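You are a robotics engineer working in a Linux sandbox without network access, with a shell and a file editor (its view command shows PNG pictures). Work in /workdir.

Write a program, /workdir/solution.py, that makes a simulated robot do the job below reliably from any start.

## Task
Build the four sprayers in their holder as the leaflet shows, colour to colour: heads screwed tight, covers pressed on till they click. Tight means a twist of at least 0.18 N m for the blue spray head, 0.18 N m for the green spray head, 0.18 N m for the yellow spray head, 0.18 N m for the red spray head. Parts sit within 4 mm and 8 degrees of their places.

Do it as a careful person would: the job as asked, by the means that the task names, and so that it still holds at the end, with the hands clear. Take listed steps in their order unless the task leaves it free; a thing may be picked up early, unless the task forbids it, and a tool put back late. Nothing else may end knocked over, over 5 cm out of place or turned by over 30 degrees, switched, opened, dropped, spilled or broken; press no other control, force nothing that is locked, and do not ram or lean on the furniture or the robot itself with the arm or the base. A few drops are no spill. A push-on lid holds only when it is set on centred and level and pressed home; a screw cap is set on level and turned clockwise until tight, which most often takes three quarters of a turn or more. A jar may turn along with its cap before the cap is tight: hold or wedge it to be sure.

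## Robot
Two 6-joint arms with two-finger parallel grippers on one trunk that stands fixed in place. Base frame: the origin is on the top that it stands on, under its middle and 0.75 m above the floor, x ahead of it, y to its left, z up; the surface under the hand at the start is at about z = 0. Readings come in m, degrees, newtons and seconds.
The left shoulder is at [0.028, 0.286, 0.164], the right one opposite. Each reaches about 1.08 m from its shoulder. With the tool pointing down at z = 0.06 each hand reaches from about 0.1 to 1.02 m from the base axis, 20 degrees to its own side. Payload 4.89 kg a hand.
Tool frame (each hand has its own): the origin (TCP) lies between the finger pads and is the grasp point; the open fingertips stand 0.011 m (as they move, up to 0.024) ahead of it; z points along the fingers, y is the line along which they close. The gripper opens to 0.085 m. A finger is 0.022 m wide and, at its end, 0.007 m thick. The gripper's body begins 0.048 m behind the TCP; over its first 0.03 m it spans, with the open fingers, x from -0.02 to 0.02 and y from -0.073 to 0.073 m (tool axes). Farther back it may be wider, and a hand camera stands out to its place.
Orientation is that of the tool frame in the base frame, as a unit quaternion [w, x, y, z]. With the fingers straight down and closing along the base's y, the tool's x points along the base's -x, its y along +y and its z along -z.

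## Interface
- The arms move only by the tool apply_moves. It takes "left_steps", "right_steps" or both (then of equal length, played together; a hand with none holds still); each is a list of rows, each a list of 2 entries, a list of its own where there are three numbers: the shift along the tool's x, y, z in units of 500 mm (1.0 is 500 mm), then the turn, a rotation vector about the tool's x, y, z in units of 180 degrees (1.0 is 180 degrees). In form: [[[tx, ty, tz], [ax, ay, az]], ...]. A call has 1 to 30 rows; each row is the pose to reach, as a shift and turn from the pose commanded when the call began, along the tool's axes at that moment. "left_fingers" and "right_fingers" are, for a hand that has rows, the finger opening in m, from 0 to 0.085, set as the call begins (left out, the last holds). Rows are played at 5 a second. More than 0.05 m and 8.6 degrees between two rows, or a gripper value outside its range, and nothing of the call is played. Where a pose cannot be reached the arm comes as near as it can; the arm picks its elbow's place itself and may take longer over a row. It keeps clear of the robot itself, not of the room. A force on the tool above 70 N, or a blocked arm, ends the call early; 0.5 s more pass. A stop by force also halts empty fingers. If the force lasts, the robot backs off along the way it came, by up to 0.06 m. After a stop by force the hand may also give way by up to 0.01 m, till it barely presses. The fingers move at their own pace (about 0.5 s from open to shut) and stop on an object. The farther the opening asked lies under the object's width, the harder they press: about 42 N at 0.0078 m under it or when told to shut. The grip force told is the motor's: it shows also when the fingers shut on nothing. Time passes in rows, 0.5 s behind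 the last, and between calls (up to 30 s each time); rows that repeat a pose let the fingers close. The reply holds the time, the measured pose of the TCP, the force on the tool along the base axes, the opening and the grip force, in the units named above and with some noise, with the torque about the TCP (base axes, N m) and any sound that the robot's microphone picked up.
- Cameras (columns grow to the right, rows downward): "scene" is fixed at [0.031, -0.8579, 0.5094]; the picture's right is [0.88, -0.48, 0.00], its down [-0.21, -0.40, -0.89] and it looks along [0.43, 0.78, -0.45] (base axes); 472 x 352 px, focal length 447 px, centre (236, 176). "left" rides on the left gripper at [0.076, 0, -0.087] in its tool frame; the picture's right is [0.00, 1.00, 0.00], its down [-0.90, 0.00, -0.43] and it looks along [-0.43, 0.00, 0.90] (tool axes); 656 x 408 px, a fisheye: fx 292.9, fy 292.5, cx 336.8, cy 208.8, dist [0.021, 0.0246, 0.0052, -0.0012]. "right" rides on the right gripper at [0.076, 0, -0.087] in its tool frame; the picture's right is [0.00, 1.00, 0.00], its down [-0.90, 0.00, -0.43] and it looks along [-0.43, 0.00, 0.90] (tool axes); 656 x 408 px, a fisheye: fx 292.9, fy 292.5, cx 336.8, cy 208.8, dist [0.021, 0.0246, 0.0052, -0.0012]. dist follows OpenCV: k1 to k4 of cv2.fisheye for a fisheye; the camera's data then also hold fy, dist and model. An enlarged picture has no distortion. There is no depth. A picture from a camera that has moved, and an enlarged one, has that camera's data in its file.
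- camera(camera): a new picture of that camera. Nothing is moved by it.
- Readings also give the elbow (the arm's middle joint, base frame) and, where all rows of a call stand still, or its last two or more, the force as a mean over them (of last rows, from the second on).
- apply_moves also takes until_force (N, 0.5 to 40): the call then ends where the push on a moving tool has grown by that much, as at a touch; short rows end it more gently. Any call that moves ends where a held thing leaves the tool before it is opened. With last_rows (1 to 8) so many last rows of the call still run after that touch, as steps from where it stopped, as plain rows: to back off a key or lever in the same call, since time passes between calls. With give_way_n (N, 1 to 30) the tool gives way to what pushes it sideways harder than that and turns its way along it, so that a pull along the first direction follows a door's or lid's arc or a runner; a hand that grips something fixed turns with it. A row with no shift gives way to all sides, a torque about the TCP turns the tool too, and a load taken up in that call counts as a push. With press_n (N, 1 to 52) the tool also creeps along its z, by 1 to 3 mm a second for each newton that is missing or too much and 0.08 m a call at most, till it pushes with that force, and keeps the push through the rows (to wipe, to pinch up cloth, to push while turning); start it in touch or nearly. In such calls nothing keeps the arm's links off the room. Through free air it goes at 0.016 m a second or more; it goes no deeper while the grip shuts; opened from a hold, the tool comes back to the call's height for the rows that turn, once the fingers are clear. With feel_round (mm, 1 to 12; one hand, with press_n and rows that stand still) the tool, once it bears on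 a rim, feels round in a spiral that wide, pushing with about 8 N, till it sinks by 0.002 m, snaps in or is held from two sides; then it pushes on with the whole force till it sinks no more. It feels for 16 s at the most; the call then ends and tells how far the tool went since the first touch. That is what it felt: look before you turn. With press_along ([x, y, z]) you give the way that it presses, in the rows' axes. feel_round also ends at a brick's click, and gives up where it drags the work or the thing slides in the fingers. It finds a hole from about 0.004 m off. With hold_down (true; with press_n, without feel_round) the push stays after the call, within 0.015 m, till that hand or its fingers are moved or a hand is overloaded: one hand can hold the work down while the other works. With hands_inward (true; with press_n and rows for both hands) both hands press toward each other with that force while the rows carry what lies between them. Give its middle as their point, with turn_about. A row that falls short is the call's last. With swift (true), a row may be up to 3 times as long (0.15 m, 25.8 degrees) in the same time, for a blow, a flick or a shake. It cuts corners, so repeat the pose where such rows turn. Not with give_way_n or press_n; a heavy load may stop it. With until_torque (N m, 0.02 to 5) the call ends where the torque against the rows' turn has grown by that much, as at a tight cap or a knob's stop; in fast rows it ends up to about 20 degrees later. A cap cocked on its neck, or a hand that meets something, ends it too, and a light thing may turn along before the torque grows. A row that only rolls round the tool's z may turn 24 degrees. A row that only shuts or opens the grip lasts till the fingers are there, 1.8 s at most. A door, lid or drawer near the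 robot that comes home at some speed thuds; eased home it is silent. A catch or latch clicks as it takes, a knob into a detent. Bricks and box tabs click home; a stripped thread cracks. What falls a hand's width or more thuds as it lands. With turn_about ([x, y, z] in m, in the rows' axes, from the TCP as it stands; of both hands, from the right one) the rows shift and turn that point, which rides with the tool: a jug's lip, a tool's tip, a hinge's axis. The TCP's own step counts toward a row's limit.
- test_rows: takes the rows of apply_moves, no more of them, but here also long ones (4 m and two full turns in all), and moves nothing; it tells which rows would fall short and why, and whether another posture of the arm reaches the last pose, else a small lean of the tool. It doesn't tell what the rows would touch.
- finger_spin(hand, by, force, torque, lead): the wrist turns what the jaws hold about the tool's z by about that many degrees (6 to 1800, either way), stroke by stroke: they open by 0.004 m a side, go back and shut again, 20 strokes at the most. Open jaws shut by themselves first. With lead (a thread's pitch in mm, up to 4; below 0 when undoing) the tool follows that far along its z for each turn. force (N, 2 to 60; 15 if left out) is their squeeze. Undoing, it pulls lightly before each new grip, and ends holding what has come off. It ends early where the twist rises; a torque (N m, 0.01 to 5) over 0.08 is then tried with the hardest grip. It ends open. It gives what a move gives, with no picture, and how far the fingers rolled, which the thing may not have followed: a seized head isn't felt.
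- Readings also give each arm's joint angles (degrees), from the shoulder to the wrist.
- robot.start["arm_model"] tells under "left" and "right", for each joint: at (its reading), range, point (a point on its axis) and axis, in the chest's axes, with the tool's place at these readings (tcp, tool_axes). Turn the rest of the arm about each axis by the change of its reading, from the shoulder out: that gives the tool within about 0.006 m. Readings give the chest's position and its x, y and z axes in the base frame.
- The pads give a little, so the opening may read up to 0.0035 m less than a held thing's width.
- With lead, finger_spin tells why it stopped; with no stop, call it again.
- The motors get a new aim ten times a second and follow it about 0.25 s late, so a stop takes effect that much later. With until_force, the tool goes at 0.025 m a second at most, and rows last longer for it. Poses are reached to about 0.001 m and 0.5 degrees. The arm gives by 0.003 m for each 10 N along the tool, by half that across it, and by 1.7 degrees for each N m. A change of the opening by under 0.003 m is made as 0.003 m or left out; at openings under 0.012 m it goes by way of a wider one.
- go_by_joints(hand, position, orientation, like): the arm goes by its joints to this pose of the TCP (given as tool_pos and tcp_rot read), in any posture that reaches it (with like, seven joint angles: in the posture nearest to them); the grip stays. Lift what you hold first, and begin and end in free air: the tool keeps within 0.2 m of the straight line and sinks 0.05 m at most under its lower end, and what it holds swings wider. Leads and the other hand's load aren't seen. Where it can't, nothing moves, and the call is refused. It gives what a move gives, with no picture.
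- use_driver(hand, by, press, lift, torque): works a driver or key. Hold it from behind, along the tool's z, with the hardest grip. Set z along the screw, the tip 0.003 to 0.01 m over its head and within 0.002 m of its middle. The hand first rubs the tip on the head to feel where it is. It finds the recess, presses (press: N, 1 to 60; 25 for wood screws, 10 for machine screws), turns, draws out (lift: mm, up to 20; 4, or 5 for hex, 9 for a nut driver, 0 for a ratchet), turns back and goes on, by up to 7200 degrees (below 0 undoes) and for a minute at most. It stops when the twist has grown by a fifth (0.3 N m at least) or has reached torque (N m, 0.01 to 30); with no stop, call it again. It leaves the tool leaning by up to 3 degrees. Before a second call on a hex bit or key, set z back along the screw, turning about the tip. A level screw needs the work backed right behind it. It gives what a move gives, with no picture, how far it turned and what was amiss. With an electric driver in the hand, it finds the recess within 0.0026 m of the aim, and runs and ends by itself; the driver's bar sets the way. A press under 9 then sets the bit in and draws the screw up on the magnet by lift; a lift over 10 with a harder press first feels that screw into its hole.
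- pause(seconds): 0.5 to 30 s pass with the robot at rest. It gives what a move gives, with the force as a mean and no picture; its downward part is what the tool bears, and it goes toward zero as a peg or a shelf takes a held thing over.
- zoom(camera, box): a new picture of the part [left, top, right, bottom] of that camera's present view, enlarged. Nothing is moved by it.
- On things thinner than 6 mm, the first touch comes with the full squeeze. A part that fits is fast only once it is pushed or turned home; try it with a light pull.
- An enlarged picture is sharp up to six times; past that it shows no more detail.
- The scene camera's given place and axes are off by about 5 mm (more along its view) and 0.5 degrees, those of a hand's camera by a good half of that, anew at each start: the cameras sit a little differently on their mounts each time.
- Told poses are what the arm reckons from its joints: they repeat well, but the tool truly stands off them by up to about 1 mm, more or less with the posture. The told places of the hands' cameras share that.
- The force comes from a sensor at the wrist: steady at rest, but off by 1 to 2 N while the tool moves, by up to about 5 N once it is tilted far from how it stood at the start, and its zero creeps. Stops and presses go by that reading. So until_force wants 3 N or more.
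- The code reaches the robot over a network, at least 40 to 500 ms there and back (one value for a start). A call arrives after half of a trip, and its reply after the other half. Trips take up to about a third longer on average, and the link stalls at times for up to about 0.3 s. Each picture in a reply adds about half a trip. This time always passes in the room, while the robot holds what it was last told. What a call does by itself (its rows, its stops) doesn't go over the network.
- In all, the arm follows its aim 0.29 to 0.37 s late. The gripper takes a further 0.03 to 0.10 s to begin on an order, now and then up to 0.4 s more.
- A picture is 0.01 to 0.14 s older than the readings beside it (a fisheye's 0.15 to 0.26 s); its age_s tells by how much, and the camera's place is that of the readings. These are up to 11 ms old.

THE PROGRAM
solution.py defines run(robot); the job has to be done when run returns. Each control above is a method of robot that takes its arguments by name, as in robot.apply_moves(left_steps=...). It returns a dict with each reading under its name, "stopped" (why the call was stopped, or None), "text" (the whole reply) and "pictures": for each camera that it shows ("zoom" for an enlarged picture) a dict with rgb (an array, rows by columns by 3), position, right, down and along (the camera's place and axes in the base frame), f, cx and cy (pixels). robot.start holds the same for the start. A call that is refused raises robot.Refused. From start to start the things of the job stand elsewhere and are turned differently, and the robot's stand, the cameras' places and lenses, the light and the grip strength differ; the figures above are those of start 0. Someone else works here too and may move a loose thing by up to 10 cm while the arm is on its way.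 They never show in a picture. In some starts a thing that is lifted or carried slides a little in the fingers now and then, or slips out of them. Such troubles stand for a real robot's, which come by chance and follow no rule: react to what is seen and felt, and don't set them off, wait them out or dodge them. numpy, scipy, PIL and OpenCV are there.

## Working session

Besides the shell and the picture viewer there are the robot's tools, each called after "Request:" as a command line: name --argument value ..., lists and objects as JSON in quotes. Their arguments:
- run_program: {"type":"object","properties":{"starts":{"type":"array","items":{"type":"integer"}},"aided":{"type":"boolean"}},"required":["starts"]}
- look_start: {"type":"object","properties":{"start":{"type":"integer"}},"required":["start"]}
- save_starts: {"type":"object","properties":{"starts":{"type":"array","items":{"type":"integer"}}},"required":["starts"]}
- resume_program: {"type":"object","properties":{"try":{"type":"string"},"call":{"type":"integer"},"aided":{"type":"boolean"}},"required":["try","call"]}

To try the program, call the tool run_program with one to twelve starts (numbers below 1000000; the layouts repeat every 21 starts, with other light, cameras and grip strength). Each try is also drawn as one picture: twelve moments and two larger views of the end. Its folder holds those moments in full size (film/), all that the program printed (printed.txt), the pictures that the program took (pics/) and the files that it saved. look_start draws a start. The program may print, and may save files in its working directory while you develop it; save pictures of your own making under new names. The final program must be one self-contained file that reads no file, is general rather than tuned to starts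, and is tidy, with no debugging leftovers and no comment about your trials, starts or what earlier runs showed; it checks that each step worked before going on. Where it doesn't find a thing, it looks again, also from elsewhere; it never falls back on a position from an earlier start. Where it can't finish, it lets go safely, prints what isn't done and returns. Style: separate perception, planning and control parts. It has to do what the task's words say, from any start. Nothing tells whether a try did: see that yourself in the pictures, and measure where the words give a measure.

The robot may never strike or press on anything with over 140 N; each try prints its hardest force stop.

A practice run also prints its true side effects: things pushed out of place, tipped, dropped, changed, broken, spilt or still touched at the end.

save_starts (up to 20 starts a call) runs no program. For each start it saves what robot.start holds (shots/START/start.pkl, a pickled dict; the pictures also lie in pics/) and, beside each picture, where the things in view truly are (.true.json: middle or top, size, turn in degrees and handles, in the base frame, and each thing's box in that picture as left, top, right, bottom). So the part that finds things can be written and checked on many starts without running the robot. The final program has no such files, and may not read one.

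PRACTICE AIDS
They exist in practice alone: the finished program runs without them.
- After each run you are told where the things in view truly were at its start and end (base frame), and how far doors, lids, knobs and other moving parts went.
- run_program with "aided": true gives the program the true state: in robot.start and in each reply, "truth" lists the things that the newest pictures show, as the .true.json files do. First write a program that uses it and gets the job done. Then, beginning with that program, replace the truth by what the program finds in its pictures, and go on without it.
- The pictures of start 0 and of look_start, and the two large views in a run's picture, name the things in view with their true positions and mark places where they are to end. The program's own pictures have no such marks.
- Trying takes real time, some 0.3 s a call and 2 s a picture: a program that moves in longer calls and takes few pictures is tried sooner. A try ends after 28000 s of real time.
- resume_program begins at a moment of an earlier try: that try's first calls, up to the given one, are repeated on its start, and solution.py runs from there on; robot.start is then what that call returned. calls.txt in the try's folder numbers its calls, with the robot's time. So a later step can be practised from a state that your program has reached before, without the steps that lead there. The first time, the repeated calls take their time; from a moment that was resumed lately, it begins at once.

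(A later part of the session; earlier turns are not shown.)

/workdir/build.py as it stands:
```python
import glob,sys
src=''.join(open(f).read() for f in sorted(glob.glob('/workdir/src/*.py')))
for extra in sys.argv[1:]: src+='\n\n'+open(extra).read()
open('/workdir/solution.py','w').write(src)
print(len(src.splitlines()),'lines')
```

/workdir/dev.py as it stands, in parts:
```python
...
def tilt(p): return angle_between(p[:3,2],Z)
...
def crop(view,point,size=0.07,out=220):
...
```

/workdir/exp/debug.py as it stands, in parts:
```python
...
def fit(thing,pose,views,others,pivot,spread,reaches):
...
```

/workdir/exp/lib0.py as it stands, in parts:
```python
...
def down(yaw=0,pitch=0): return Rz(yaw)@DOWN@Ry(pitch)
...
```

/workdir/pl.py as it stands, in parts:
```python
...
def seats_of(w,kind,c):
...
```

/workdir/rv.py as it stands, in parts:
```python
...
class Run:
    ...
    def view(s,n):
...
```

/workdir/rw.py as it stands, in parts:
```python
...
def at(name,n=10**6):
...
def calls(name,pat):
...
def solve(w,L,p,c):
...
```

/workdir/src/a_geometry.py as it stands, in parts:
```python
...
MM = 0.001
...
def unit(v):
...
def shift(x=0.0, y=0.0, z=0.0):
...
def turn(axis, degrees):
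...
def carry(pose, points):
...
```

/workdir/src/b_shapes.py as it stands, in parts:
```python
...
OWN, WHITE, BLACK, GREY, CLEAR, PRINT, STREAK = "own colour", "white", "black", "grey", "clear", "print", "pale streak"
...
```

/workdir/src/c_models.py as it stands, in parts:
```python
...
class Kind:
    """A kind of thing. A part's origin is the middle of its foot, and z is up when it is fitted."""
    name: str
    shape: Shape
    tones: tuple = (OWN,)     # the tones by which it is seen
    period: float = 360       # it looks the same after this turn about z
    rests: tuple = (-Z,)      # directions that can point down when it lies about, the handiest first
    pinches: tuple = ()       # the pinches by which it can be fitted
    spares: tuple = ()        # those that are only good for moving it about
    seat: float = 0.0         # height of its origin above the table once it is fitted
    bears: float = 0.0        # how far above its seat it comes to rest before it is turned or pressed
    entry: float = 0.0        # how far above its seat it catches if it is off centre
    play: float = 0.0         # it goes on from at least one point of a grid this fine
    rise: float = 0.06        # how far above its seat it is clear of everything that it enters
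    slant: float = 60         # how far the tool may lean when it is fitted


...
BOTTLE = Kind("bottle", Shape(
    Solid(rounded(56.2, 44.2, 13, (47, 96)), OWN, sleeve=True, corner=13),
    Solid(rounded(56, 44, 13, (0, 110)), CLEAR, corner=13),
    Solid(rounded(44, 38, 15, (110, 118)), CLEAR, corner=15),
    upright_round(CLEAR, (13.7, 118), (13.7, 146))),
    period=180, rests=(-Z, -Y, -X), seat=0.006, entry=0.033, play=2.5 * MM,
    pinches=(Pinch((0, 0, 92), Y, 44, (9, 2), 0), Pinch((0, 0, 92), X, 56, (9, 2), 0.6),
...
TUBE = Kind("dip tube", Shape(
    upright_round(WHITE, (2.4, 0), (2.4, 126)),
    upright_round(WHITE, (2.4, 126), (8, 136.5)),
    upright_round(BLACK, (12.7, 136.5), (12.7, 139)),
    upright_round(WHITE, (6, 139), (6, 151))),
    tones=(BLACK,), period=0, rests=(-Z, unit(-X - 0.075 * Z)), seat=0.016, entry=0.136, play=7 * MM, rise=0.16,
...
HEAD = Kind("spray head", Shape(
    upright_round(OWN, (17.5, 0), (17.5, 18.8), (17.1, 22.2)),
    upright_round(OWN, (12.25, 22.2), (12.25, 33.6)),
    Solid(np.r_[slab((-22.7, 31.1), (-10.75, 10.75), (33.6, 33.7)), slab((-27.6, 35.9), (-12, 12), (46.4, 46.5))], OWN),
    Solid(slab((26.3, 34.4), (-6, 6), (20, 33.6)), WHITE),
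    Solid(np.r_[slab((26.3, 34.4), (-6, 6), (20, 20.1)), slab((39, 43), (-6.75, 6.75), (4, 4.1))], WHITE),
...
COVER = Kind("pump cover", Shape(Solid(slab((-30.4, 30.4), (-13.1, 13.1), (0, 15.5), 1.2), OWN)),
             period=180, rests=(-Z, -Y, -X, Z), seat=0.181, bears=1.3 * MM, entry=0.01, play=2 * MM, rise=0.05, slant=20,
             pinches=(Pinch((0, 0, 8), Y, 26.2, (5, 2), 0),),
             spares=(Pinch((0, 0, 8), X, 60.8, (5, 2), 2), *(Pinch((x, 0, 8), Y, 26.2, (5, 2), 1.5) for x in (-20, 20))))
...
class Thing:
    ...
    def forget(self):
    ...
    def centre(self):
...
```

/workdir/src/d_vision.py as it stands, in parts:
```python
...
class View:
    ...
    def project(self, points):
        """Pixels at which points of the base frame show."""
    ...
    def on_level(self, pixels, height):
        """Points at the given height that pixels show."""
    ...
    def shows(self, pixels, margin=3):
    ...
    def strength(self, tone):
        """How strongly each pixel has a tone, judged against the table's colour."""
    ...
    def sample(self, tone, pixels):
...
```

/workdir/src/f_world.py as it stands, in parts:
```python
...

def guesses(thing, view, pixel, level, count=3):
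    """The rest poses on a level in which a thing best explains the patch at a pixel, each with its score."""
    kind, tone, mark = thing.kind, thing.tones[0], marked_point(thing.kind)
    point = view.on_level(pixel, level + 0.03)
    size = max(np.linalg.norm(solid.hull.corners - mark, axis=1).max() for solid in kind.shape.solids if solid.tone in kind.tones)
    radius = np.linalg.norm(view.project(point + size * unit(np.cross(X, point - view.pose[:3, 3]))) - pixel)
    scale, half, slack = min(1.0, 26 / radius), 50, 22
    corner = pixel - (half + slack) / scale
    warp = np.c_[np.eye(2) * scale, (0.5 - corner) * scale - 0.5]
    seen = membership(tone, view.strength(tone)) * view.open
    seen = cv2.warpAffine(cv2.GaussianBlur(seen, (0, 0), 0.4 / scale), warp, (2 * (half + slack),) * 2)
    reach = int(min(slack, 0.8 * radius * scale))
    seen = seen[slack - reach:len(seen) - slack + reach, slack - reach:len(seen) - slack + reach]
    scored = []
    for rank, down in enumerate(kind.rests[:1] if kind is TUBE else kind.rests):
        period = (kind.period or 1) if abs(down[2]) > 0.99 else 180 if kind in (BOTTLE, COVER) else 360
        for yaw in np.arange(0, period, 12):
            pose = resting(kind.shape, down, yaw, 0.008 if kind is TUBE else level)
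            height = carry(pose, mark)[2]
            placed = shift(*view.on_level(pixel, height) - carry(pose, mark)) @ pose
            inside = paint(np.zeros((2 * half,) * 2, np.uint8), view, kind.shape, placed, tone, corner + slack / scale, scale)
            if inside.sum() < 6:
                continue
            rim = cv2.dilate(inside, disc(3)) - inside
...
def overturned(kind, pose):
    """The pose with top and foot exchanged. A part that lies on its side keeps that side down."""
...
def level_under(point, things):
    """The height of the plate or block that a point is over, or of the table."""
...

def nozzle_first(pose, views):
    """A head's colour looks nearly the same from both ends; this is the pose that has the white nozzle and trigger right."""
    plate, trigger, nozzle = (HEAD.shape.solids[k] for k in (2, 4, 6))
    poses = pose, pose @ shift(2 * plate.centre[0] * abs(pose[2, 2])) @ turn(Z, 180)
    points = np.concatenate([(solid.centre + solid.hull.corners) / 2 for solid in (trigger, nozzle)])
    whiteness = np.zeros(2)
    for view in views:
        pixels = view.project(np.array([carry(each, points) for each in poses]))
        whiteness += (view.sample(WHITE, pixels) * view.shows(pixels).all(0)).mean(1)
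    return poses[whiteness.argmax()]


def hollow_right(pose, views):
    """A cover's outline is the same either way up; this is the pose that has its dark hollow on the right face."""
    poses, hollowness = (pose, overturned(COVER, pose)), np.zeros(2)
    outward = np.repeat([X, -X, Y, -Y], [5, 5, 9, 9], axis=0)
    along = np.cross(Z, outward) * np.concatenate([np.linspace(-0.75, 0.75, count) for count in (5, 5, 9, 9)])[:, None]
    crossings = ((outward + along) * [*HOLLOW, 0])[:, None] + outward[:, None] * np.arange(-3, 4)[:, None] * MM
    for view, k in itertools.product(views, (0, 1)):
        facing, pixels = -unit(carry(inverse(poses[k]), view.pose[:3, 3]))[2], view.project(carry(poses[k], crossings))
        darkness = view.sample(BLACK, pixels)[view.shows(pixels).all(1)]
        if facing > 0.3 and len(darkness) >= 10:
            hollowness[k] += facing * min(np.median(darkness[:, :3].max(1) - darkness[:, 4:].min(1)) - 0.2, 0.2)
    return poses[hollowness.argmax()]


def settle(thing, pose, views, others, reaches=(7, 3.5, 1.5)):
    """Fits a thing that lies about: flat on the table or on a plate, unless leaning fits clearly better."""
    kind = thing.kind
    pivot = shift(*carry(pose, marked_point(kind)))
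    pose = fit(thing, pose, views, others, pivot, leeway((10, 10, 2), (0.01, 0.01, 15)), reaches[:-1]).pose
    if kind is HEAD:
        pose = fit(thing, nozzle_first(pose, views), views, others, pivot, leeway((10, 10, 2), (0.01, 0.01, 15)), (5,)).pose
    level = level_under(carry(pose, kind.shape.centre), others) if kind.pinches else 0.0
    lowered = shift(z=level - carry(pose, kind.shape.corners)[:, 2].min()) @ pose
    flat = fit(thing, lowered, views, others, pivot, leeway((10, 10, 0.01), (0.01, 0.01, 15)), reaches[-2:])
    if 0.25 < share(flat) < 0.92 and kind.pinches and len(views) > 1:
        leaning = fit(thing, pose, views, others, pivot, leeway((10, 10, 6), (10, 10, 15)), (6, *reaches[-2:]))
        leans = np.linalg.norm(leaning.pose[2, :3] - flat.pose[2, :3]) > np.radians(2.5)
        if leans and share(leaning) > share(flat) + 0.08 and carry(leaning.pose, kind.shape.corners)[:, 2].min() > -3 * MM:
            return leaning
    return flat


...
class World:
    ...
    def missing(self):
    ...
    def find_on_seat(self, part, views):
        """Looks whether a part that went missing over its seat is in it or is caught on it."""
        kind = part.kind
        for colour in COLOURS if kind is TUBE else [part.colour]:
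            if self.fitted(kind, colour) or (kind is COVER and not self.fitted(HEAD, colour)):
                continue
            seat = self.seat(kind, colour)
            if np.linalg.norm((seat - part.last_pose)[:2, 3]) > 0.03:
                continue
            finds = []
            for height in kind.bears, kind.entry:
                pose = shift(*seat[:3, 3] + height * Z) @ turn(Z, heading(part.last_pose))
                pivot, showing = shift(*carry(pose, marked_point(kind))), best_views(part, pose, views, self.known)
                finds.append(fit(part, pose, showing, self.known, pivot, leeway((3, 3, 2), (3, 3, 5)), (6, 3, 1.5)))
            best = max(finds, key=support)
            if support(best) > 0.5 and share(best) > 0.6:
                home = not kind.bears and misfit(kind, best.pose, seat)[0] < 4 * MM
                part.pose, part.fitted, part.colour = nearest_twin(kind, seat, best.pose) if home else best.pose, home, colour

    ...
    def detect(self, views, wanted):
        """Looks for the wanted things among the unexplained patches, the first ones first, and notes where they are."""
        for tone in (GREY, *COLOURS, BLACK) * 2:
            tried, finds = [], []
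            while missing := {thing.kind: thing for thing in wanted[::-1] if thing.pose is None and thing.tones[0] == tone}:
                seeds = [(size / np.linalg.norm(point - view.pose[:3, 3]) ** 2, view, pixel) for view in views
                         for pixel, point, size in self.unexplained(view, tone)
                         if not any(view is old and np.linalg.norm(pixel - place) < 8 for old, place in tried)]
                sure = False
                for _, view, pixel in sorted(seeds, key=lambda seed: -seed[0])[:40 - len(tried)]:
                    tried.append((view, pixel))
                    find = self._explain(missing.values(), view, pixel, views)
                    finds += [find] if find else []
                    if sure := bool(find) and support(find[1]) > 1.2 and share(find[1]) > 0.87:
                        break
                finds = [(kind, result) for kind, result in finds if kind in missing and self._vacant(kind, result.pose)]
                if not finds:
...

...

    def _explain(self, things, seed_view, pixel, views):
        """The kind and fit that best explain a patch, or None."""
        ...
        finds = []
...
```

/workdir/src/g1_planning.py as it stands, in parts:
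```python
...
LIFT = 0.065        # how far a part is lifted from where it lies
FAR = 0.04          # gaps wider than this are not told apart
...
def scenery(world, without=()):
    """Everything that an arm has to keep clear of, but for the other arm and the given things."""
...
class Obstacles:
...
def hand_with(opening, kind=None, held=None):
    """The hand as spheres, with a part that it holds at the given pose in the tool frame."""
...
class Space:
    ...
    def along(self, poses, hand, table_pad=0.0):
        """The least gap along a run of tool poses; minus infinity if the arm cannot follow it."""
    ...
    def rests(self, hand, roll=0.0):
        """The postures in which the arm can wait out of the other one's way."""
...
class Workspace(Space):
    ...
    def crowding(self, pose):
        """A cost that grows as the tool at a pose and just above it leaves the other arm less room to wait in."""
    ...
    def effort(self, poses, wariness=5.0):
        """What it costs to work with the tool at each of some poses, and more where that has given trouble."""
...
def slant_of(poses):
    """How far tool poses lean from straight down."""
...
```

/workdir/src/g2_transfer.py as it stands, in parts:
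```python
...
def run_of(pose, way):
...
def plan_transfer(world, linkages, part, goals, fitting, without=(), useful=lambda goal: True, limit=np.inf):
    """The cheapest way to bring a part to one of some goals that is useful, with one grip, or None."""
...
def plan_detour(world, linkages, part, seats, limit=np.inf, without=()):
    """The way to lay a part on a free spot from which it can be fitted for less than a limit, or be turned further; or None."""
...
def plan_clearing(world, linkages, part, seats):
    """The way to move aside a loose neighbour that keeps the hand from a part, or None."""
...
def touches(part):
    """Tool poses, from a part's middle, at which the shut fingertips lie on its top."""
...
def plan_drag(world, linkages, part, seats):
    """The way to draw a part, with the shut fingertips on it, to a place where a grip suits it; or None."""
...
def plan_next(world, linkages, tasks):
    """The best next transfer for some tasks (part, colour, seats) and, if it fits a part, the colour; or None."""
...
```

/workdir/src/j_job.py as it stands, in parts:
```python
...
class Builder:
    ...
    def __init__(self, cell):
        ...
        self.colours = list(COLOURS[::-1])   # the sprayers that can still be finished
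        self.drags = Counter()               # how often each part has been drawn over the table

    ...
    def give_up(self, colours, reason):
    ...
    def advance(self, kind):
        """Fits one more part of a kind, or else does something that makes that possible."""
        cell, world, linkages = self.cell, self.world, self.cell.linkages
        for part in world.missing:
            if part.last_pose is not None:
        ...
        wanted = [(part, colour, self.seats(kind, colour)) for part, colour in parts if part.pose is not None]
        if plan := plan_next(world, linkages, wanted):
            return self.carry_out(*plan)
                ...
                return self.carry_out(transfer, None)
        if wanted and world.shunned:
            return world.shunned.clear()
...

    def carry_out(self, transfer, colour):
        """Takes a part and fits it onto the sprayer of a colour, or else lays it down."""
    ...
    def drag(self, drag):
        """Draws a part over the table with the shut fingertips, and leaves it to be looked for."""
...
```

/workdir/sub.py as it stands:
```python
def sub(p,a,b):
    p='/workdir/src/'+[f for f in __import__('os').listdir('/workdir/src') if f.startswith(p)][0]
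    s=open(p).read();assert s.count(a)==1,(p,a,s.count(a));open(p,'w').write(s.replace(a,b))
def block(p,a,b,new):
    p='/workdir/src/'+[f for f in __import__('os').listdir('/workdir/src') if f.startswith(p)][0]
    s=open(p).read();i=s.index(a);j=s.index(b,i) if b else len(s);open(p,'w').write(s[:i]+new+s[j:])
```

```bash
cd /workdir && cat > t.py <<'E'
from rw import *
R,w,L=at('052_start89',calls('052_start89','GIVE UP')[0][0])
part=[p for p in w.parts if str(p)=='green spray head'][0];world=w;linkages=L;seats=seats_of(w,HEAD,'green')
hand, others, tools = hand_with(0.0), Obstacles(scenery(world, (part,))), touches(part)
starts, choices = shift(*part.centre) @ tools, []
for space in (Workspace(world, linkages, linkage, (part,)) for linkage in linkages):
    e=space.effort(starts,np.inf);g=np.array([space.along(run_of(s, LIFT * Z), hand, -FAR) if np.isfinite(c) else -1 for s,c in zip(starts,e)])
    print(len(starts),np.isfinite(e).sum(),np.sort(g)[-8:]*1000,[round(slant_of(starts[k])) for k in np.argsort(g)[-8:]])
    for k in np.argsort(g)[-4:]: print(starts[k][:3,1:].T.ravel(),space.crowding(starts[k]),[round(1000*space.along(run_of(starts[k], np.array(way)*MM), hand, -FAR),1) for way in ((-87,-23,0),(-78,-45,0),(-48,-13,0))])
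for way in ((-87,-23,0),(-78,-45,0),(-48,-13,0)):
    trial = Thing(part.kind, part.colour, shift(*np.array(way)*MM) @ part.pose)
    print(bool(plan_transfer(world, linkages, trial, seats, True, (part,))),bool(plan_detour(world, linkages, trial, seats, without=(part,))))
print([(str(p),p.centre.round(3)) for p in w.loose])
E
OMP_NUM_THREADS=1 python t.py 2>&1 | cut -c1-400
```

```text
1056 1009 [0.3638 0.3638 1.265  1.265  1.6713 1.6713 2.7308 2.7308] [40, 40, 15, 15, 15, 15, 15, 15]
[-1.      0.      0.      0.      0.2588 -0.9659  0.3279  0.0276  0.1214] 0 [np.float64(1.7), np.float64(-3.2), np.float64(1.7)]
[ 1.     -0.      0.      0.      0.2588 -0.9659  0.3279  0.0276  0.1214] 0 [np.float64(1.7), np.float64(-3.2), np.float64(1.7)]
[ 0.9659  0.2588  0.     -0.067   0.25   -0.9659  0.3268  0.0275  0.1214] 0 [np.float64(2.7), np.float64(2.0), np.float64(2.7)]
[-0.9659 -0.2588  0.     -0.067   0.25   -0.9659  0.3268  0.0275  0.1214] 0 [np.float64(0.2), np.float64(-3.3), np.float64(0.1)]
1056 1003 [0.1971 0.3638 1.265  1.265  1.6713 1.6713 2.7308 2.7308] [40, 40, 15, 15, 15, 15, 15, 15]
[-1.      0.      0.      0.      0.2588 -0.9659  0.3279  0.0276  0.1214] 0 [np.float64(1.7), np.float64(-3.2), np.float64(1.7)]
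[ 1.     -0.      0.      0.      0.2588 -0.9659  0.3279  0.0276  0.1214] 0 [np.float64(1.7), np.float64(-3.2), np.float64(1.7)]
[-0.9659 -0.2588  0.     -0.067   0.25   -0.9659  0.3268  0.0275  0.1214] 0 [np.float64(0.2), np.float64(-3.3), np.float64(0.1)]
[ 0.9659  0.2588  0.     -0.067   0.25   -0.9659  0.3268  0.0275  0.1214] 0 [np.float64(2.7), np.float64(2.0), np.float64(2.7)]
True True
True True
True True
[('green spray head', array([0.338, 0.038, 0.067])), ('blue pump cover', array([ 0.146, -0.104,  0.008])), ('green pump cover', array([0.041, 0.107, 0.008])), ('yellow pump cover', array([ 0.254, -0.086,  0.008])), ('red pump cover', array([0.204, 0.184, 0.008]))]
```

```bash
cd /workdir && cat > t.py <<'E'
from rw import *
R,w,L=at('052_start89',330)
p=[p for p in w.parts if str(p)=='green spray head'][0];print(p.centre)
print(solve(w,L,p,'green'))
R,w,L=at('052_start89',330)
p=[p for p in w.parts if str(p)=='green spray head'][0]
t=time.process_time();d=plan_drag(w,L,p,seats_of(w,HEAD,'green'));print(d and (d.linkage.side,d.tool,d.way),time.process_time()-t)
E
OMP_NUM_THREADS=1 python t.py 2>&1 | cut -c1-300; cat sim.py | head -70
```

```text
[0.3382 0.0382 0.0674]
NONE (4s)
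('right', array([[-0.5   , -0.866 ,  0.    ,  0.    ],
       [-0.866 ,  0.5   ,  0.    ,  0.    ],
       [ 0.    ,  0.    , -1.    ,  0.0529],
       [ 0.    ,  0.    ,  0.    ,  1.    ]]), array([-0.0869, -0.0233,  0.    ])) 5.619753940999999
"""offline kinematic run of the Builder (no physics, no pictures)"""
from rw import *
import copy,io,contextlib,collections
S0=start(0)
class FR:
    class Refused(Exception): pass
    def __init__(s): s.start={k:v for k,v in S0.items()}
LOG=[];ST={}
def put(arm,pose):
    q=arm.linkage.solve(pose)
    if not np.isfinite(q[0]): LOG.append(f'UNREACHABLE {arm.side} {pose[:3,3]}');return False
    R=arm.link.readings;s=arm.side
    R[s+'_tool_pos']=pose[:3,3].copy();R[s+'_tcp_rot']=np.roll(Rotation.from_matrix(pose[:3,:3]).as_quat(),1);R[s+'_joint angles']=np.insert(q,2,0);return True
def play(self,poses,fingers=None,**o):
    poses=list(poses);R=self.link.readings;s=self.side;stopped=None;ST['rows']+=len(poses);ST['calls']+=1
    if o and self.load is not None:
        for k,p in enumerate(poses):
            if carry(p@inverse(self.grip.tool),self.load.kind.shape.corners)[:,2].min()<0.0005: poses=poses[:k+1];stopped='touch';break
    put(self,poses[-1]);self.aim=self.pose
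    if fingers is not None: R[s+'_gripper_width']=fingers or ST['w'];R[s+'_grasp_force']=0 if fingers else 40
    self._follow_load();return stopped
Arm.play=play
Cell.look=lambda s,*a,**k:None
Cell.survey=lambda s:None
Builder.check_on=lambda s,*a:None
Builder.look_at_load=lambda s,a:True
World.refit=lambda s,*a,**k:True
def lower(s,arm,seat,rings): arm.play([shift(z=arm.grip.short)@seat@arm.grip.tool]);return True
Builder.lower=lower
def screw(s,arm,start,opening):
    p=arm.aim@turn(Z,89)
    if not np.isfinite(arm.linkage.solve(p)[0]): p=arm.aim@turn(Z,89-180)
    l=arm.load;arm.load=None;arm.play([p]);arm.load=l;return start@turn(Z,-809)
Builder.screw=screw
def scatter(w,p,rng):
    kind=p.kind;a=p.centre[:2];ob=Obstacles(scenery(w,(p,)));rests=list(kind.rests[kind is TUBE:])
    for _ in range(400):
        s=a+rng.normal(0,0.055,2);k=rng.integers(len(rests))
        lv=level_under(np.r_[s,0],w.known);pose=shift(*s)@resting(kind.shape,rests[k],rng.uniform(0,360),lv)
        S=carry_spheres(shift(z=0.001)@pose,skin(kind))*[1,1,1,0]
        if ob.gap(S[None])[0]>0.0003 and not (lv>0.03 and rng.random()<0.8): break
    return pose
_pick=Builder.pick
def pick(s,arm,T):
    ST['w']=T.grip.width;LOG.append(f'pick {T.part} {(T.part.centre*1000).round()} {say(T,1)} to {(T.goal[:3,3]*1000).round()}');_pick(s,arm,T)
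    rng=ST['rng']
    if id(T.part) not in ST['done'] and rng.random()<ST['p']*(0.3 if T.part.kind is BOTTLE else 1): ST['drop']=rng.random()
    ST['done'].add(id(T.part))
Builder.pick=pick
_mv=Arm.move
def move(s,poses,fingers=None):
    if s.load is None or ST['drop'] is None: return _mv(s,poses,fingers)
    k=max(1,int(ST['drop']*len(poses)));ST['drop']=None;p=s.load;_mv(s,poses[:k]);s.load=None;s.link.readings[s.side+'_gripper_width']=0.0
    ST['true'][id(p)]=scatter(ST['world'],p,ST['rng']);p.forget();ST['drops']+=1;raise Mishap('dropped')
Arm.move=move
def search(s,p):
    pt=p.centre*[1,1,0]+0.04*Z;eyes=[];n=0
    for _ in range(7):
        l,pose=plan_vantage(s.world,s.linkages,pt,eyes)
        if l is None or n==2: break
        eyes.append((pose@Arm.CAMERA)[:3,3])
        if s.visit(s.arm_of(l),pose): n+=1
        else: LOG.append('VISIT failed')
    p.pose=ST['true'].pop(id(p),p.last_pose);LOG.append(f'found {p} {(p.centre*1000).round()} tilt {angle_between(p.pose[:3,2],Z):.0f}')
Cell.search=search
_adv=Builder.advance
def adv(s,kind):
    snap=pickle.dumps(([(t.pose,t.colour,t.fitted,t.last_pose) for t in (s.world.holder,s.world.rack,s.world.stand,s.world.leaflet,*s.world.parts)],s.world.wall,{k:v for k,v in s.cell.link.readings.items() if k.startswith(('left','right'))},kind.name))
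    try: return _adv(s,kind)
    except Mishap: raise
```

```bash
cd /workdir && cat > t.py <<'E'
from sub import *
block('j_','''        if plan := plan_next(world, linkages, wanted):''','''        if wanted and world.shunned:''','''        on_holder = [task for task in wanted if level_under(task[0].centre, [world.holder])]   # the rest would wall these in
        if self.work_on(on_holder) or self.work_on(wanted):
            return None
''')
sub('j_','''    def carry_out(self''','''    def work_on(self, tasks):
        """Does the next thing for one of some tasks (part, colour, seats). False if there is no way to."""
        world, linkages = self.world, self.cell.linkages
        if plan := plan_next(world, linkages, tasks):
            self.carry_out(*plan)
            return True
        for part, seats in {part: seats for part, _, seats in tasks}.items():
            if self.drags[part] < 4 and (drag := plan_drag(world, linkages, part, seats)):
                self.drag(drag)
                return True
            if transfer := plan_clearing(world, linkages, part, seats):
                self.carry_out(transfer, None)
                return True
        return False

    def carry_out(self''')
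sub('j_','cell, world, linkages = self.cell, self.world, self.cell.linkages\n        for part in world.missing','cell, world = self.cell, self.world\n        for part in world.missing')
E
python t.py; grep -n "def advance" -A22 src/j_job.py; cat > t.py <<'E'
from rw import *
ims=[]
for name,pat in (('042_start28','searched yellow bottle'),('042_start37','searched yellow bottle'),('042_start37','searched green bottle'),('052_start89','searched red bottle')):
    R=Run(name);n=calls(name,pat)[0][0];w=R.world(n+1)
    p=[p for p in w.parts if str(p)==pat[9:]][0]
    for m in [m for m in R.meta if m<=n][-2:]:
        v=R.view(m);c,r=crop(v,p.centre,0.1);s=300/(2*r);M=np.c_[np.eye(2)*s,(0.5-(c-r))*s-0.5]
        a=cv2.warpAffine(v.rgb[:,:,::-1],M,(300,300));b=cv2.warpAffine((v.strength(WHITE)*255).astype(np.uint8),M,(300,300))
        cv2.circle(a,tuple(((v.project(carry(p.pose,(0,0,0.146)))-(c-r))*s).astype(int).tolist()),4,(255,0,255),-1)
        ims.append(np.hstack([a,cv2.cvtColor(b,cv2.COLOR_GRAY2BGR)]))
cv2.imwrite('m.png',np.vstack([np.hstack(ims[k:k+2]) for k in range(0,8,2)]))
E
OMP_NUM_THREADS=1 python t.py 2>&1 | cut -c1-300
```

```text
138:    def advance(self, kind):
139-        """Fits one more part of a kind, or else does something that makes that possible."""
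140-        cell, world = self.cell, self.world
141-        for part in world.missing:
142-            if part.last_pose is not None:
143-                return cell.search(part)
144-        parts = [(part, colour) for colour in self.pending(kind) for part in world.parts
145-                 if part.kind is kind and not part.fitted and (kind is TUBE or part.colour == colour)]
146-        wanted = [(part, colour, self.seats(kind, colour)) for part, colour in parts if part.pose is not None]
147-        on_holder = [task for task in wanted if level_under(task[0].centre, [world.holder])]   # the rest would wall these in
148-        if self.work_on(on_holder) or self.work_on(wanted):
149-            return None
150-        if wanted and world.shunned:
151-            return world.shunned.clear()
152-        if wanted:
153-            return self.give_up(self.pending(kind), f"no hand can get at its {kind.name}")
154-        cell.search_table([part for part, _ in parts])
155-        if all(part.pose is None for part, _ in parts):
156-            self.give_up(self.pending(kind), f"its {kind.name} is nowhere to be seen")
157-
158-    def work_on(self, tasks):
159-        """Does the next thing for one of some tasks (part, colour, seats). False if there is no way to."""
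160-        world, linkages = self.world, self.cell.linkages
```

View /workdir/m.png

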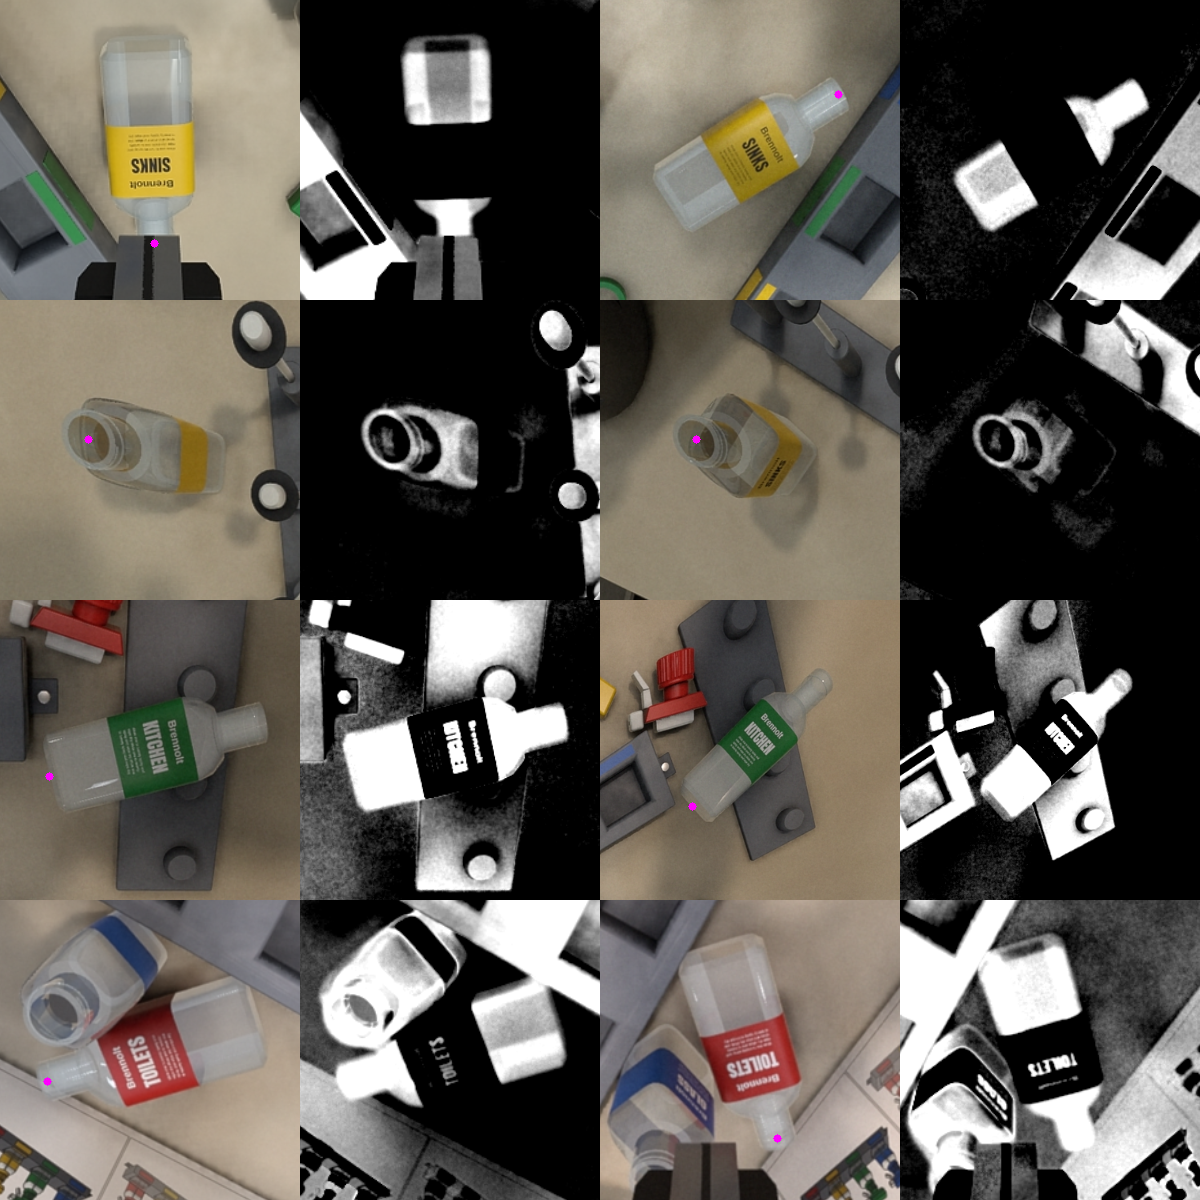

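```bash
cd /workdir && cat > t.py <<'E'
from sub import *
block('f_','def nozzle_first(','def hollow_right(','''def right_way_round(kind, pose, views):
    """The colour of a head or of a fallen bottle looks the same from both ends; this is the pose that has its pale parts right."""
    if kind is HEAD:
        plate, trigger, nozzle = (HEAD.shape.solids[k] for k in (2, 4, 6))
        poses = pose, pose @ shift(2 * plate.centre[0] * abs(pose[2, 2])) @ turn(Z, 180)
        points = np.concatenate([(solid.centre + solid.hull.corners) / 2 for solid in (trigger, nozzle)])
    else:
        poses = pose, overturned(kind, pose)
        points = np.array([side + height * Z for side in (25 * X, -25 * X, 20 * Y, -20 * Y) for height in range(4, 24, 4)]) * MM
    whiteness = np.zeros(2)
    for view in views:
        pixels = view.project(np.array([carry(each, points) for each in poses]))
        whiteness += (view.sample(WHITE, pixels) * view.shows(pixels).all(0)).mean(1)
    return poses[whiteness.argmax()]


''')
sub('f_','''    if kind is HEAD:
        pose = fit(thing, nozzle_first(pose, views), views''','''    if kind is HEAD or (kind is BOTTLE and pose[2, 2] < 0.9):
        pose = fit(thing, right_way_round(kind, pose, views), views''')
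sub('f_','def guesses(thing, view, pixel, level, count=3):','def guesses(thing, view, pixel, level, downs, count=3):')
sub('f_','"""The rest poses on a level in which a thing best explains the patch at a pixel, each with its score."""','"""The poses on a level, with one of some directions down, in which a thing best explains the patch at a pixel, with their scores."""')
sub('f_','enumerate(kind.rests[:1] if kind is TUBE else kind.rests):','enumerate(downs[:1] if kind is TUBE else downs):')
sub('f_','180 if kind in (BOTTLE, COVER) else 360','180 if kind.period == 180 and not down[2] else 360')
sub('f_','''find = self._explain(missing.values(), view, pixel, views)''','''find = (self._explain({thing: thing.kind.rests for thing in missing.values()}, view, pixel, views)
                            or self._explain({thing: thing.kind.props for thing in missing.values()}, view, pixel, views))''')
block('f_','    def _explain(','        finds = []\n        for score, thing, pose in ranked','''    def _explain(self, downs, seed_view, pixel, views):
        """The kind and fit that best explain a patch, or None. For each thing that it may be, downs tells how that may lie."""
        levels = {0.0, level_under(seed_view.on_level(pixel, 0.05), [self.holder])}
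        ranked = sorted(((score, thing, pose) for thing in downs for level in levels if downs[thing] and (thing.kind.pinches or not level)
                         for score, pose in guesses(thing, seed_view, pixel, level, downs[thing])), key=lambda entry: -entry[0])
''')
sub('c_','''    pinches: tuple = ()       #''','''    props: tuple = ()         # those that can when it is propped up on something
    pinches: tuple = ()       #''')
sub('c_','''    period=180, rests=(-Z, -Y, -X), seat=0.006, entry=0.033, play=2.5 * MM,''','''    period=180, rests=(-Z, -Y, -X), props=tuple(unit(slope * Z - side) for slope in (-0.4, -1.2) for side in (Y, X)),
    seat=0.006, entry=0.033, play=2.5 * MM,''')
sub('j_','''        if wanted:
            return self.give_up(''','''        if doubtful := {part for part, _, _ in wanted} - self.doubted:
            self.doubted |= doubtful
            for part in doubtful:
                part.forget()
            return None
        if wanted:
            return self.give_up(''')
sub('j_','''        self.drags = Counter() ''','''        self.doubted = set()                 # the parts that have been looked at afresh because they seemed out of reach
        self.drags = Counter() ''')
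E
python t.py; cat > t.py <<'E'
from rw import *
for name,pat in (('042_start28','searched yellow bottle'),('042_start37','searched yellow bottle'),('042_start37','searched green bottle'),('052_start89','searched red bottle'),('042_start39','searched yellow bottle'),('052_start90','DROP red bottle')):
    R=Run(name);n=calls(name,pat)[0][0]
    ns=[m for m in R.meta if m>n][:2] if 'DROP' in pat else [m for m in R.meta if m<=n][-2:]
    w=R.world(ns[0]);p=[p for p in w.parts if str(p)==pat.split(' ',1)[1]][0];p.pose=None
    V=[R.view(m) for m in ns];t=time.process_time();w.detect(V,[p])
    print(name,p,None if p.pose is None else ((p.centre*1000).round(),round(tilt(p.pose)),p.pose[:3,2].round(2)),'%.1fs'%(time.process_time()-t),calls(name,'searched '+str(p))[0][1][-26:])
E
OMP_NUM_THREADS=1 python t.py 2>&1 | cut -c1-300
```

```text
042_start28 yellow bottle (array([191.,  35.,  22.]), 90, array([0.46, 0.89, 0.  ])) 0.3s | true [190 36 22] tilt 90
042_start37 yellow bottle (array([ 259., -423.,   73.]), 0, array([0., 0., 1.])) 0.2s  true [259 -423 73] tilt 0
042_start37 green bottle (array([325., 285.,  37.]), 86, array([-0.27,  0.96,  0.07])) 0.2s  true [326 285 37] tilt 87
052_start89 red bottle (array([457., -73.,  22.]), 90, array([ 0.73, -0.68,  0.  ])) 0.2s  true [456 -74 22] tilt 90
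042_start39 yellow bottle (array([388., -95., 109.]), 5, array([ 0.08, -0.  ,  1.  ])) 0.3s  true [388 -95 111] tilt 4
052_start90 red bottle (array([ 253., -132.,   45.]), 116, array([-0.88,  0.15, -0.44])) 1.8s rue [254 -133 45] tilt 116
```

```bash
cd /workdir && cat st.py; grep -n "== advance" runs/052_start90/log.txt | head -4; python st.py 052_start90 59 110
```

```text
# python st.py RUN N MORE : builds a dev program that resumes at the state before call N+1
from rv import *
st=Run(sys.argv[1]).state(int(sys.argv[2]));print('state at',st['n'])
open('exp/state.py','w').write('STATE=%r\nMAXCALLS=%d\n'%(pickle.dumps(st),st['n']+int(sys.argv[3])))
os.system('python build.py exp/debug.py exp/state.py '+' '.join(sys.argv[4:]))
41:== advance bottle ['red', 'yellow', 'green', 'blue'] after call 39 cpu 42
54:== advance bottle ['red', 'yellow', 'green', 'blue'] after call 44 cpu 43
66:== advance bottle ['red', 'yellow', 'green', 'blue'] after call 48 cpu 44
83:== advance bottle ['red', 'yellow', 'green', 'blue'] after call 58 cpu 44
2673 lines
state at 58
```

Request:
resume_program --try "052_start90" --call 58 --aided true

```text
start 90: the program ran to its end; ended at 341 s after 111 calls; force stops 0; side effects: sp bottle yellow is still touched; picture: runs/054_start90/film.png
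truly, at the start (base frame, m): blue label bottle middle [0.443, -0.11, 0.073], turned -90.0 degrees; blue neck ring middle [0.229, -0.126, 0.006], turned 164.0 degrees; dip tube middle [0.267, -0.38, 0.083], turned -90.0 degrees; green label bottle middle [0.553, 0.198, 0.073], turned -87.0 degrees; green neck ring middle [0.531, -0.337, 0.006], turned 144.0 degrees; dip tube middle [0.336, -0.38, 0.083], turned -90.0 degrees; yellow label bottle middle [0.467, -0.224, 0.073], turned -117.0 degrees; yellow neck ring middle [0.169, -0.22, 0.006], turned -75.0 degrees; dip tube middle [0.403, -0.38, 0.083], turned -90.0 degrees; red label bottle middle [0.455, 0.018, 0.073], turned -108.0 degrees; red neck ring middle [0.194, -0.376, 0.006], turned -71.0 degrees; dip tube middle [0.472, -0.381, 0.083], turned -90.0 degrees; blue spray head middle [0.051, 0.097, 0.029], turned 138.0 degrees; blue pump cover middle [0.434, 0.339, 0.008], turned 143.0 degrees; green spray head middle [0.384, 0.232, 0.037], turned 109.0 degrees; green pump cover middle [0.329, 0.354, 0.008], turned 16.0 degrees
truly, at the end (base frame, m): blue label bottle middle [0.443, -0.11, 0.073], turned -90.0 degrees; blue neck ring middle [0.2, -0.118, 0.006], turned -178.0 degrees; dip tube middle [0.267, -0.38, 0.083], turned -90.0 degrees; green label bottle middle [0.553, 0.198, 0.073], turned -87.0 degrees; green neck ring middle [0.531, -0.337, 0.006], turned 144.0 degrees; dip tube middle [0.336, -0.38, 0.083], turned -90.0 degrees; yellow label bottle middle [0.179, 0.121, 0.138], turned -150.0 degrees; yellow neck ring middle [0.169, -0.22, 0.006], turned -75.0 degrees; dip tube middle [0.403, -0.38, 0.083], turned -90.0 degrees; red label bottle middle [0.254, -0.133, 0.045], turned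 -89.0 degrees; red neck ring middle [0.194, -0.376, 0.006], turned -71.0 degrees; dip tube middle [0.472, -0.381, 0.083], turned -90.0 degrees; blue spray head middle [0.051, 0.097, 0.029], turned 138.0 degrees; blue pump cover middle [0.434, 0.339, 0.008], turned 143.0 degrees; green spray head middle [0.384, 0.232, 0.037], turned 109.0 degrees; green pump cover middle [0.329, 0.354, 0.008], turned 16.0 degrees
Setback: the right arm finds no free way.
Setback: the right arm finds no free way.
Setback: the right arm finds no free way.
Setback: the left arm finds no free way.
Setback: the left arm finds no free way.
Setback: the right arm finds no free way.
Setback: the right arm finds no free way.
CUT
calls 169 cpu 11
```

```bash
cd /workdir && grep -v "zoom\|     fit" runs/054_start90/log.txt | cut -c1-190 | head -90
```

```text
== advance bottle ['red', 'yellow', 'green', 'blue'] after call 58 cpu 1
  #59 t115 l 17  [551.4 285.4 382.3] yaw 89.8 F [-0.2 0.0 0.3] Tz 0.01 w 0.0 29 q 90   
  #60 t118 r 13  [323.8 -137.7 341.0] yaw 30.1 F [0.6 -0.8 0.0] Tz 0.02 w 85.3 0 q -4   
  #62 t121 r 6  [450.0 -272.6 340.7] yaw 0.1 F [0.3 -1.0 0.3] Tz 0.00 w 85.3 0 q 2   
   detect 2 views: red bottle [253 -133 46] t116, red bottle [253 -133 46] t116, blue neck ring MISSING
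-- searched red bottle calls 5 at [253 -133 46] tilt 116  | true [254 -133 45] tilt 116
== advance bottle ['red', 'yellow', 'green', 'blue'] after call 63 cpu 3
  #64 t126 r 9  [203.1 -142.6 340.2] yaw 30.0 F [0.4 -0.9 0.7] Tz 0.02 w 85.3 0 q 7   
  #66 t129 r 6  [328.5 -277.0 340.6] yaw -0.0 F [-0.3 -0.8 0.1] Tz 0.00 w 85.3 0 q 2   
   detect 2 views: blue neck ring [199 -119 5] t0, blue neck ring [199 -119 5] t0
-- searched blue neck ring calls 4 at [199 -119 5] tilt 0  | true [200 -118 6] tilt 0
== advance bottle ['red', 'yellow', 'green', 'blue'] after call 67 cpu 4
-- pick yellow bottle [466 -224 73] right cost 0.7 slant 0 w 56 open 76 release 76 to [345.3 -125.4 6.1]
  #68 t132 r 7 fingers=0.076 [465.8 -223.8 183.0] yaw -27.7 F [1.1 -1.0 0.1] Tz 0.01 w 76.0 0 q 36   
  #70 t134 r 1  [466.5 -223.9 183.0] yaw -27.7 F [0.6 -1.4 0.4] Tz 0.01 w 76.0 0 q 36   
  #71 t138 r 18 force=5 [466.9 -223.9 103.0] yaw -27.1 F [0.0 -0.7 0.3] Tz 0.00 w 76.0 0 q 35   
  #72 t140 r 1 fingers=0 [467.6 -224.4 104.2] yaw -27.1 F [-1.2 -1.0 2.4] Tz -0.01 w 52.8 33 q 35   
  #73 t141 r 2  [467.0 -224.2 145.7] yaw -27.1 F [0.3 -0.2 -0.3] Tz -0.01 w 52.8 33 q 35   
!! TROUBLE the right arm finds no free way
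  #74 t143 r 5  [466.2 -224.2 311.3] yaw -27.1 F [0.1 -1.2 -0.4] Tz 0.00 w 52.8 34 q 35   
  #75 t147 l 17  [143.4 8.2 661.6] yaw 29.7 F [-0.1 0.7 1.3] Tz 0.00 w 0.0 29 q 90   
  #76 t152 r 20  [179.5 120.2 167.4] yaw -60.0 F [0.2 -1.3 -0.2] Tz 0.00 w 52.5 34 q 124   
     inhand yellow bottle [0.9 0.2 -0.0] [0.0 0.0 0.0] close 0.93
  #78 t154 r 4  [180.5 118.9 126.9] yaw -59.9 F [0.1 -1.5 0.3] Tz 0.01 w 52.5 33 q 123   
  #79 t156 r 5 force=3 [180.3 119.2 108.5] yaw -59.9 F [-0.2 -0.5 0.5] Tz 0.01 w 52.5 34 q 123   
  #80 t158 r 7 force=3 [180.3 118.9 104.2] yaw -59.9 F [0.1 -0.3 0.9] Tz 0.01 w 52.8 34 q 123 row 5 (right hand): touch  
  #81 t159 r 1 fingers=0.076 [180.3 118.9 104.2] yaw -59.9 F [-0.2 -0.2 0.2] Tz 0.01 w 76.3 0 q 123   
  #82 t160 r 3  [180.2 118.9 195.5] yaw -59.9 F [-0.4 -0.7 0.2] Tz -0.02 w 76.3 0 q 123   
== advance bottle ['red', 'yellow', 'green', 'blue'] after call 82 cpu 5
-- pick yellow bottle [180 120 73] right cost 1.0 slant 0 w 56 open 76 release 76 to [345.3 -125.4 6.1]
  #83 t166 r 22 fingers=0.076 [180.0 119.3 183.2] yaw 105.0 F [0.1 -0.9 0.0] Tz 0.00 w 76.3 0 q -42   
  #84 t167 r 3 fingers=0.076 [179.8 119.4 182.0] yaw 119.8 F [0.7 0.1 -0.1] Tz 0.00 w 76.3 0 q -56   
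  #86 t169 r 1  [179.8 119.4 182.0] yaw 119.8 F [0.7 0.1 -0.2] Tz 0.00 w 76.3 0 q -56   
  #87 t173 r 18 force=5 [180.3 119.5 103.7] yaw 119.7 F [0.1 -0.5 0.4] Tz 0.00 w 76.3 0 q -56   
  #88 t175 r 1 fingers=0 [180.4 119.5 104.4] yaw 119.7 F [0.1 -1.2 2.6] Tz 0.00 w 52.5 36 q -56   
  #89 t176 r 2  [180.0 119.1 146.0] yaw 119.7 F [-0.1 -0.6 0.0] Tz -0.02 w 52.5 35 q -56   
!! TROUBLE the right arm finds no free way
  #90 t178 r 5  [180.1 119.4 311.6] yaw 119.7 F [-0.1 -1.3 0.1] Tz -0.02 w 52.5 36 q -56   
  #91 t182 l 16  [354.3 201.9 621.7] yaw 74.5 F [-0.5 1.0 0.9] Tz 0.01 w 0.0 29 q 90   
  #92 t184 r 5  [179.7 120.4 168.4] yaw 119.7 F [0.2 -0.6 0.2] Tz 0.01 w 52.5 36 q -56   
     inhand yellow bottle [0.5 0.0 0.1] [-0.0 -0.5 0.1] close 0.93
  #94 t186 r 4  [179.8 120.3 128.2] yaw 120.3 F [0.6 -0.9 0.4] Tz 0.01 w 52.5 35 q -57   
  #95 t188 r 5 force=3 [179.8 120.5 109.4] yaw 120.3 F [0.3 -0.6 -0.4] Tz 0.02 w 52.5 35 q -57   
  #96 t190 r 6 force=3 [180.0 120.7 104.7] yaw 120.3 F [0.3 -0.8 1.2] Tz 0.02 w 52.5 36 q -57 row 4 (right hand): touch  
  #97 t191 r 1 fingers=0.076 [180.0 120.7 104.6] yaw 120.3 F [0.8 -1.0 0.3] Tz 0.01 w 76.3 0 q -57   
  #98 t192 r 3  [179.9 120.2 196.2] yaw 120.3 F [-0.3 -1.0 -0.9] Tz -0.01 w 76.3 0 q -57   
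== advance bottle ['red', 'yellow', 'green', 'blue'] after call 98 cpu 6
-- pick yellow bottle [180 120 73] right cost 3.3 slant 0 w 27 open 47 release 47 to [345.3 -125.4 6.1]
  #99 t196 r 14 fingers=0.047 [179.9 120.5 182.0] yaw 30.0 F [-0.1 -0.9 0.4] Tz 0.01 w 47.3 0 q 33   
  #101 t198 r 1  [179.9 120.5 182.0] yaw 30.1 F [-0.3 -0.8 0.2] Tz 0.00 w 47.3 0 q 33   
  #102 t200 r 8 force=5 [179.3 119.8 146.8] yaw 30.1 F [0.0 -0.4 0.3] Tz 0.00 w 47.3 0 q 33   
  #103 t202 r 1 fingers=0 [179.2 120.0 147.2] yaw 30.1 F [-0.1 -0.8 0.4] Tz 0.00 w 24.1 36 q 33   
  #104 t203 r 2  [179.1 119.8 189.9] yaw 30.1 F [0.3 -1.0 -0.5] Tz -0.01 w 24.1 36 q 33   
!! TROUBLE the right arm finds no free way
  #105 t205 r 5  [179.0 119.1 354.7] yaw 30.1 F [0.4 -0.9 -0.6] Tz -0.02 w 24.1 36 q 33   
  #106 t208 r 11  [160.6 -0.2 212.0] yaw 30.1 F [-0.3 -0.3 -0.1] Tz -0.01 w 24.1 36 q 28   
     inhand yellow bottle [-0.4 -1.0 -0.1] [0.0 0.1 -0.2] close 0.75
  #108 t210 r 4  [159.7 0.9 172.1] yaw 30.1 F [0.2 -0.3 0.1] Tz 0.00 w 24.1 36 q 28   
  #109 t212 r 5 force=3 [159.8 1.2 152.9] yaw 29.7 F [-0.6 -0.8 0.4] Tz 0.00 w 24.1 36 q 29   
  #110 t214 r 7 force=3 [159.4 0.9 146.9] yaw 29.7 F [-0.2 -1.4 1.4] Tz 0.00 w 24.1 36 q 29 row 6 (right hand): touch  
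  #111 t215 r 1 fingers=0.047 [159.4 0.9 146.8] yaw 29.7 F [-0.2 -1.6 1.2] Tz 0.01 w 47.3 0 q 29   
  #112 t216 r 2  [159.3 0.7 202.4] yaw 29.7 F [0.5 -1.3 -0.1] Tz -0.01 w 47.3 0 q 29   
== advance bottle ['red', 'yellow', 'green', 'blue'] after call 112 cpu 7
-- pick yellow bottle [160 0 73] left cost 0.8 slant 0 w 56 open 76 release 76 to [345.3 -125.4 6.1]
  #113 t220 r 15  [-73.6 -142.1 324.8] yaw 89.8 F [-0.3 -0.4 0.3] Tz -0.01 w 47.3 0 q 0   
  #114 t225 l 19 fingers=0.076 [159.5 -1.0 182.4] yaw -59.7 F [0.0 0.8 0.7] Tz 0.02 w 76.0 0 q -1   
  #116 t226 l 1  [159.7 -1.8 182.2] yaw -59.7 F [-0.1 1.0 1.0] Tz 0.02 w 76.0 0 q -1   
  #117 t231 l 18 force=5 [159.5 -1.4 103.2] yaw -59.7 F [0.0 0.7 0.9] Tz 0.02 w 76.0 0 q -1   
  #118 t233 l 1 fingers=0 [159.8 -1.6 104.2] yaw -59.7 F [-0.3 1.3 4.3] Tz 0.02 w 52.8 34 q -1   
  #119 t234 l 2  [159.6 -1.3 145.6] yaw -59.7 F [-0.3 0.7 0.1] Tz 0.01 w 52.8 34 q -1   
!! TROUBLE the left arm finds no free way
  #120 t235 l 2  [159.7 -1.0 186.7] yaw -59.7 F [-0.2 0.3 -0.1] Tz 0.00 w 52.8 34 q -1   
  #121 t242 l 29  [600.6 318.8 166.8] yaw 29.8 F [-0.8 0.8 0.7] Tz 0.02 w 52.8 34 q 26   
     inhand yellow bottle [1.8 -0.5 -0.1] [0.0 0.2 -0.2] close 0.90
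  #123 t244 l 4  [601.7 320.1 127.4] yaw 29.8 F [-0.5 0.1 0.6] Tz 0.02 w 52.8 34 q 26   
  #124 t246 l 5 force=3 [601.8 320.2 109.0] yaw 29.8 F [-0.5 0.5 0.6] Tz 0.02 w 52.8 34 q 26   
  #125 t248 l 7 force=3 [602.1 320.2 104.0] yaw 29.8 F [-0.6 1.3 1.3] Tz 0.02 w 52.8 34 q 26 row 5 (left hand): touch  
  #126 t249 l 1 fingers=0.076 [602.1 320.2 104.0] yaw 29.8 F [-0.6 1.0 1.4] Tz 0.02 w 76.3 0 q 26   
  #127 t250 l 3  [601.7 320.2 195.3] yaw 29.8 F [-0.2 1.3 0.2] Tz 0.00 w 76.3 0 q 26   
== advance bottle ['red', 'yellow', 'green', 'blue'] after call 127 cpu 8
-- pick yellow bottle [600 320 73] left cost 0.7 slant 0 w 56 open 76 release 76 to [345.3 -125.4 6.1]
  #128 t256 l 22 fingers=0.076 [600.5 320.2 183.0] yaw -135.4 F [-0.5 1.0 1.3] Tz 0.01 w 76.3 0 q -139   
  #129 t257 l 3 fingers=0.076 [600.5 319.9 182.3] yaw -149.7 F [-0.3 1.1 0.8] Tz 0.02 w 76.3 0 q -154   
  #131 t258 l 1  [602.6 318.8 182.3] yaw -150.3 F [-0.6 1.1 1.0] Tz 0.01 w 76.3 0 q -154   
  #132 t263 l 18 force=5 [602.8 318.3 103.6] yaw -150.3 F [0.1 1.4 1.0] Tz 0.02 w 76.3 0 q -154   
  #133 t264 l 1 fingers=0 [602.8 318.7 104.9] yaw -150.3 F [-1.0 0.9 5.4] Tz 0.01 w 52.5 34 q -154   
  #134 t266 l 2  [602.5 318.0 146.5] yaw -150.3 F [-0.2 0.7 0.0] Tz 0.00 w 52.5 34 q -154   
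!! TROUBLE the left arm finds no free way
  #135 t268 l 5  [602.2 318.5 311.4] yaw -150.3 F [-0.8 1.3 0.1] Tz 0.01 w 52.5 33 q -154   
  #136 t275 l 30  [312.6 35.2 177.3] yaw -12.0 F [0.2 1.5 1.1] Tz 0.01 w 52.5 33 q 28   
```

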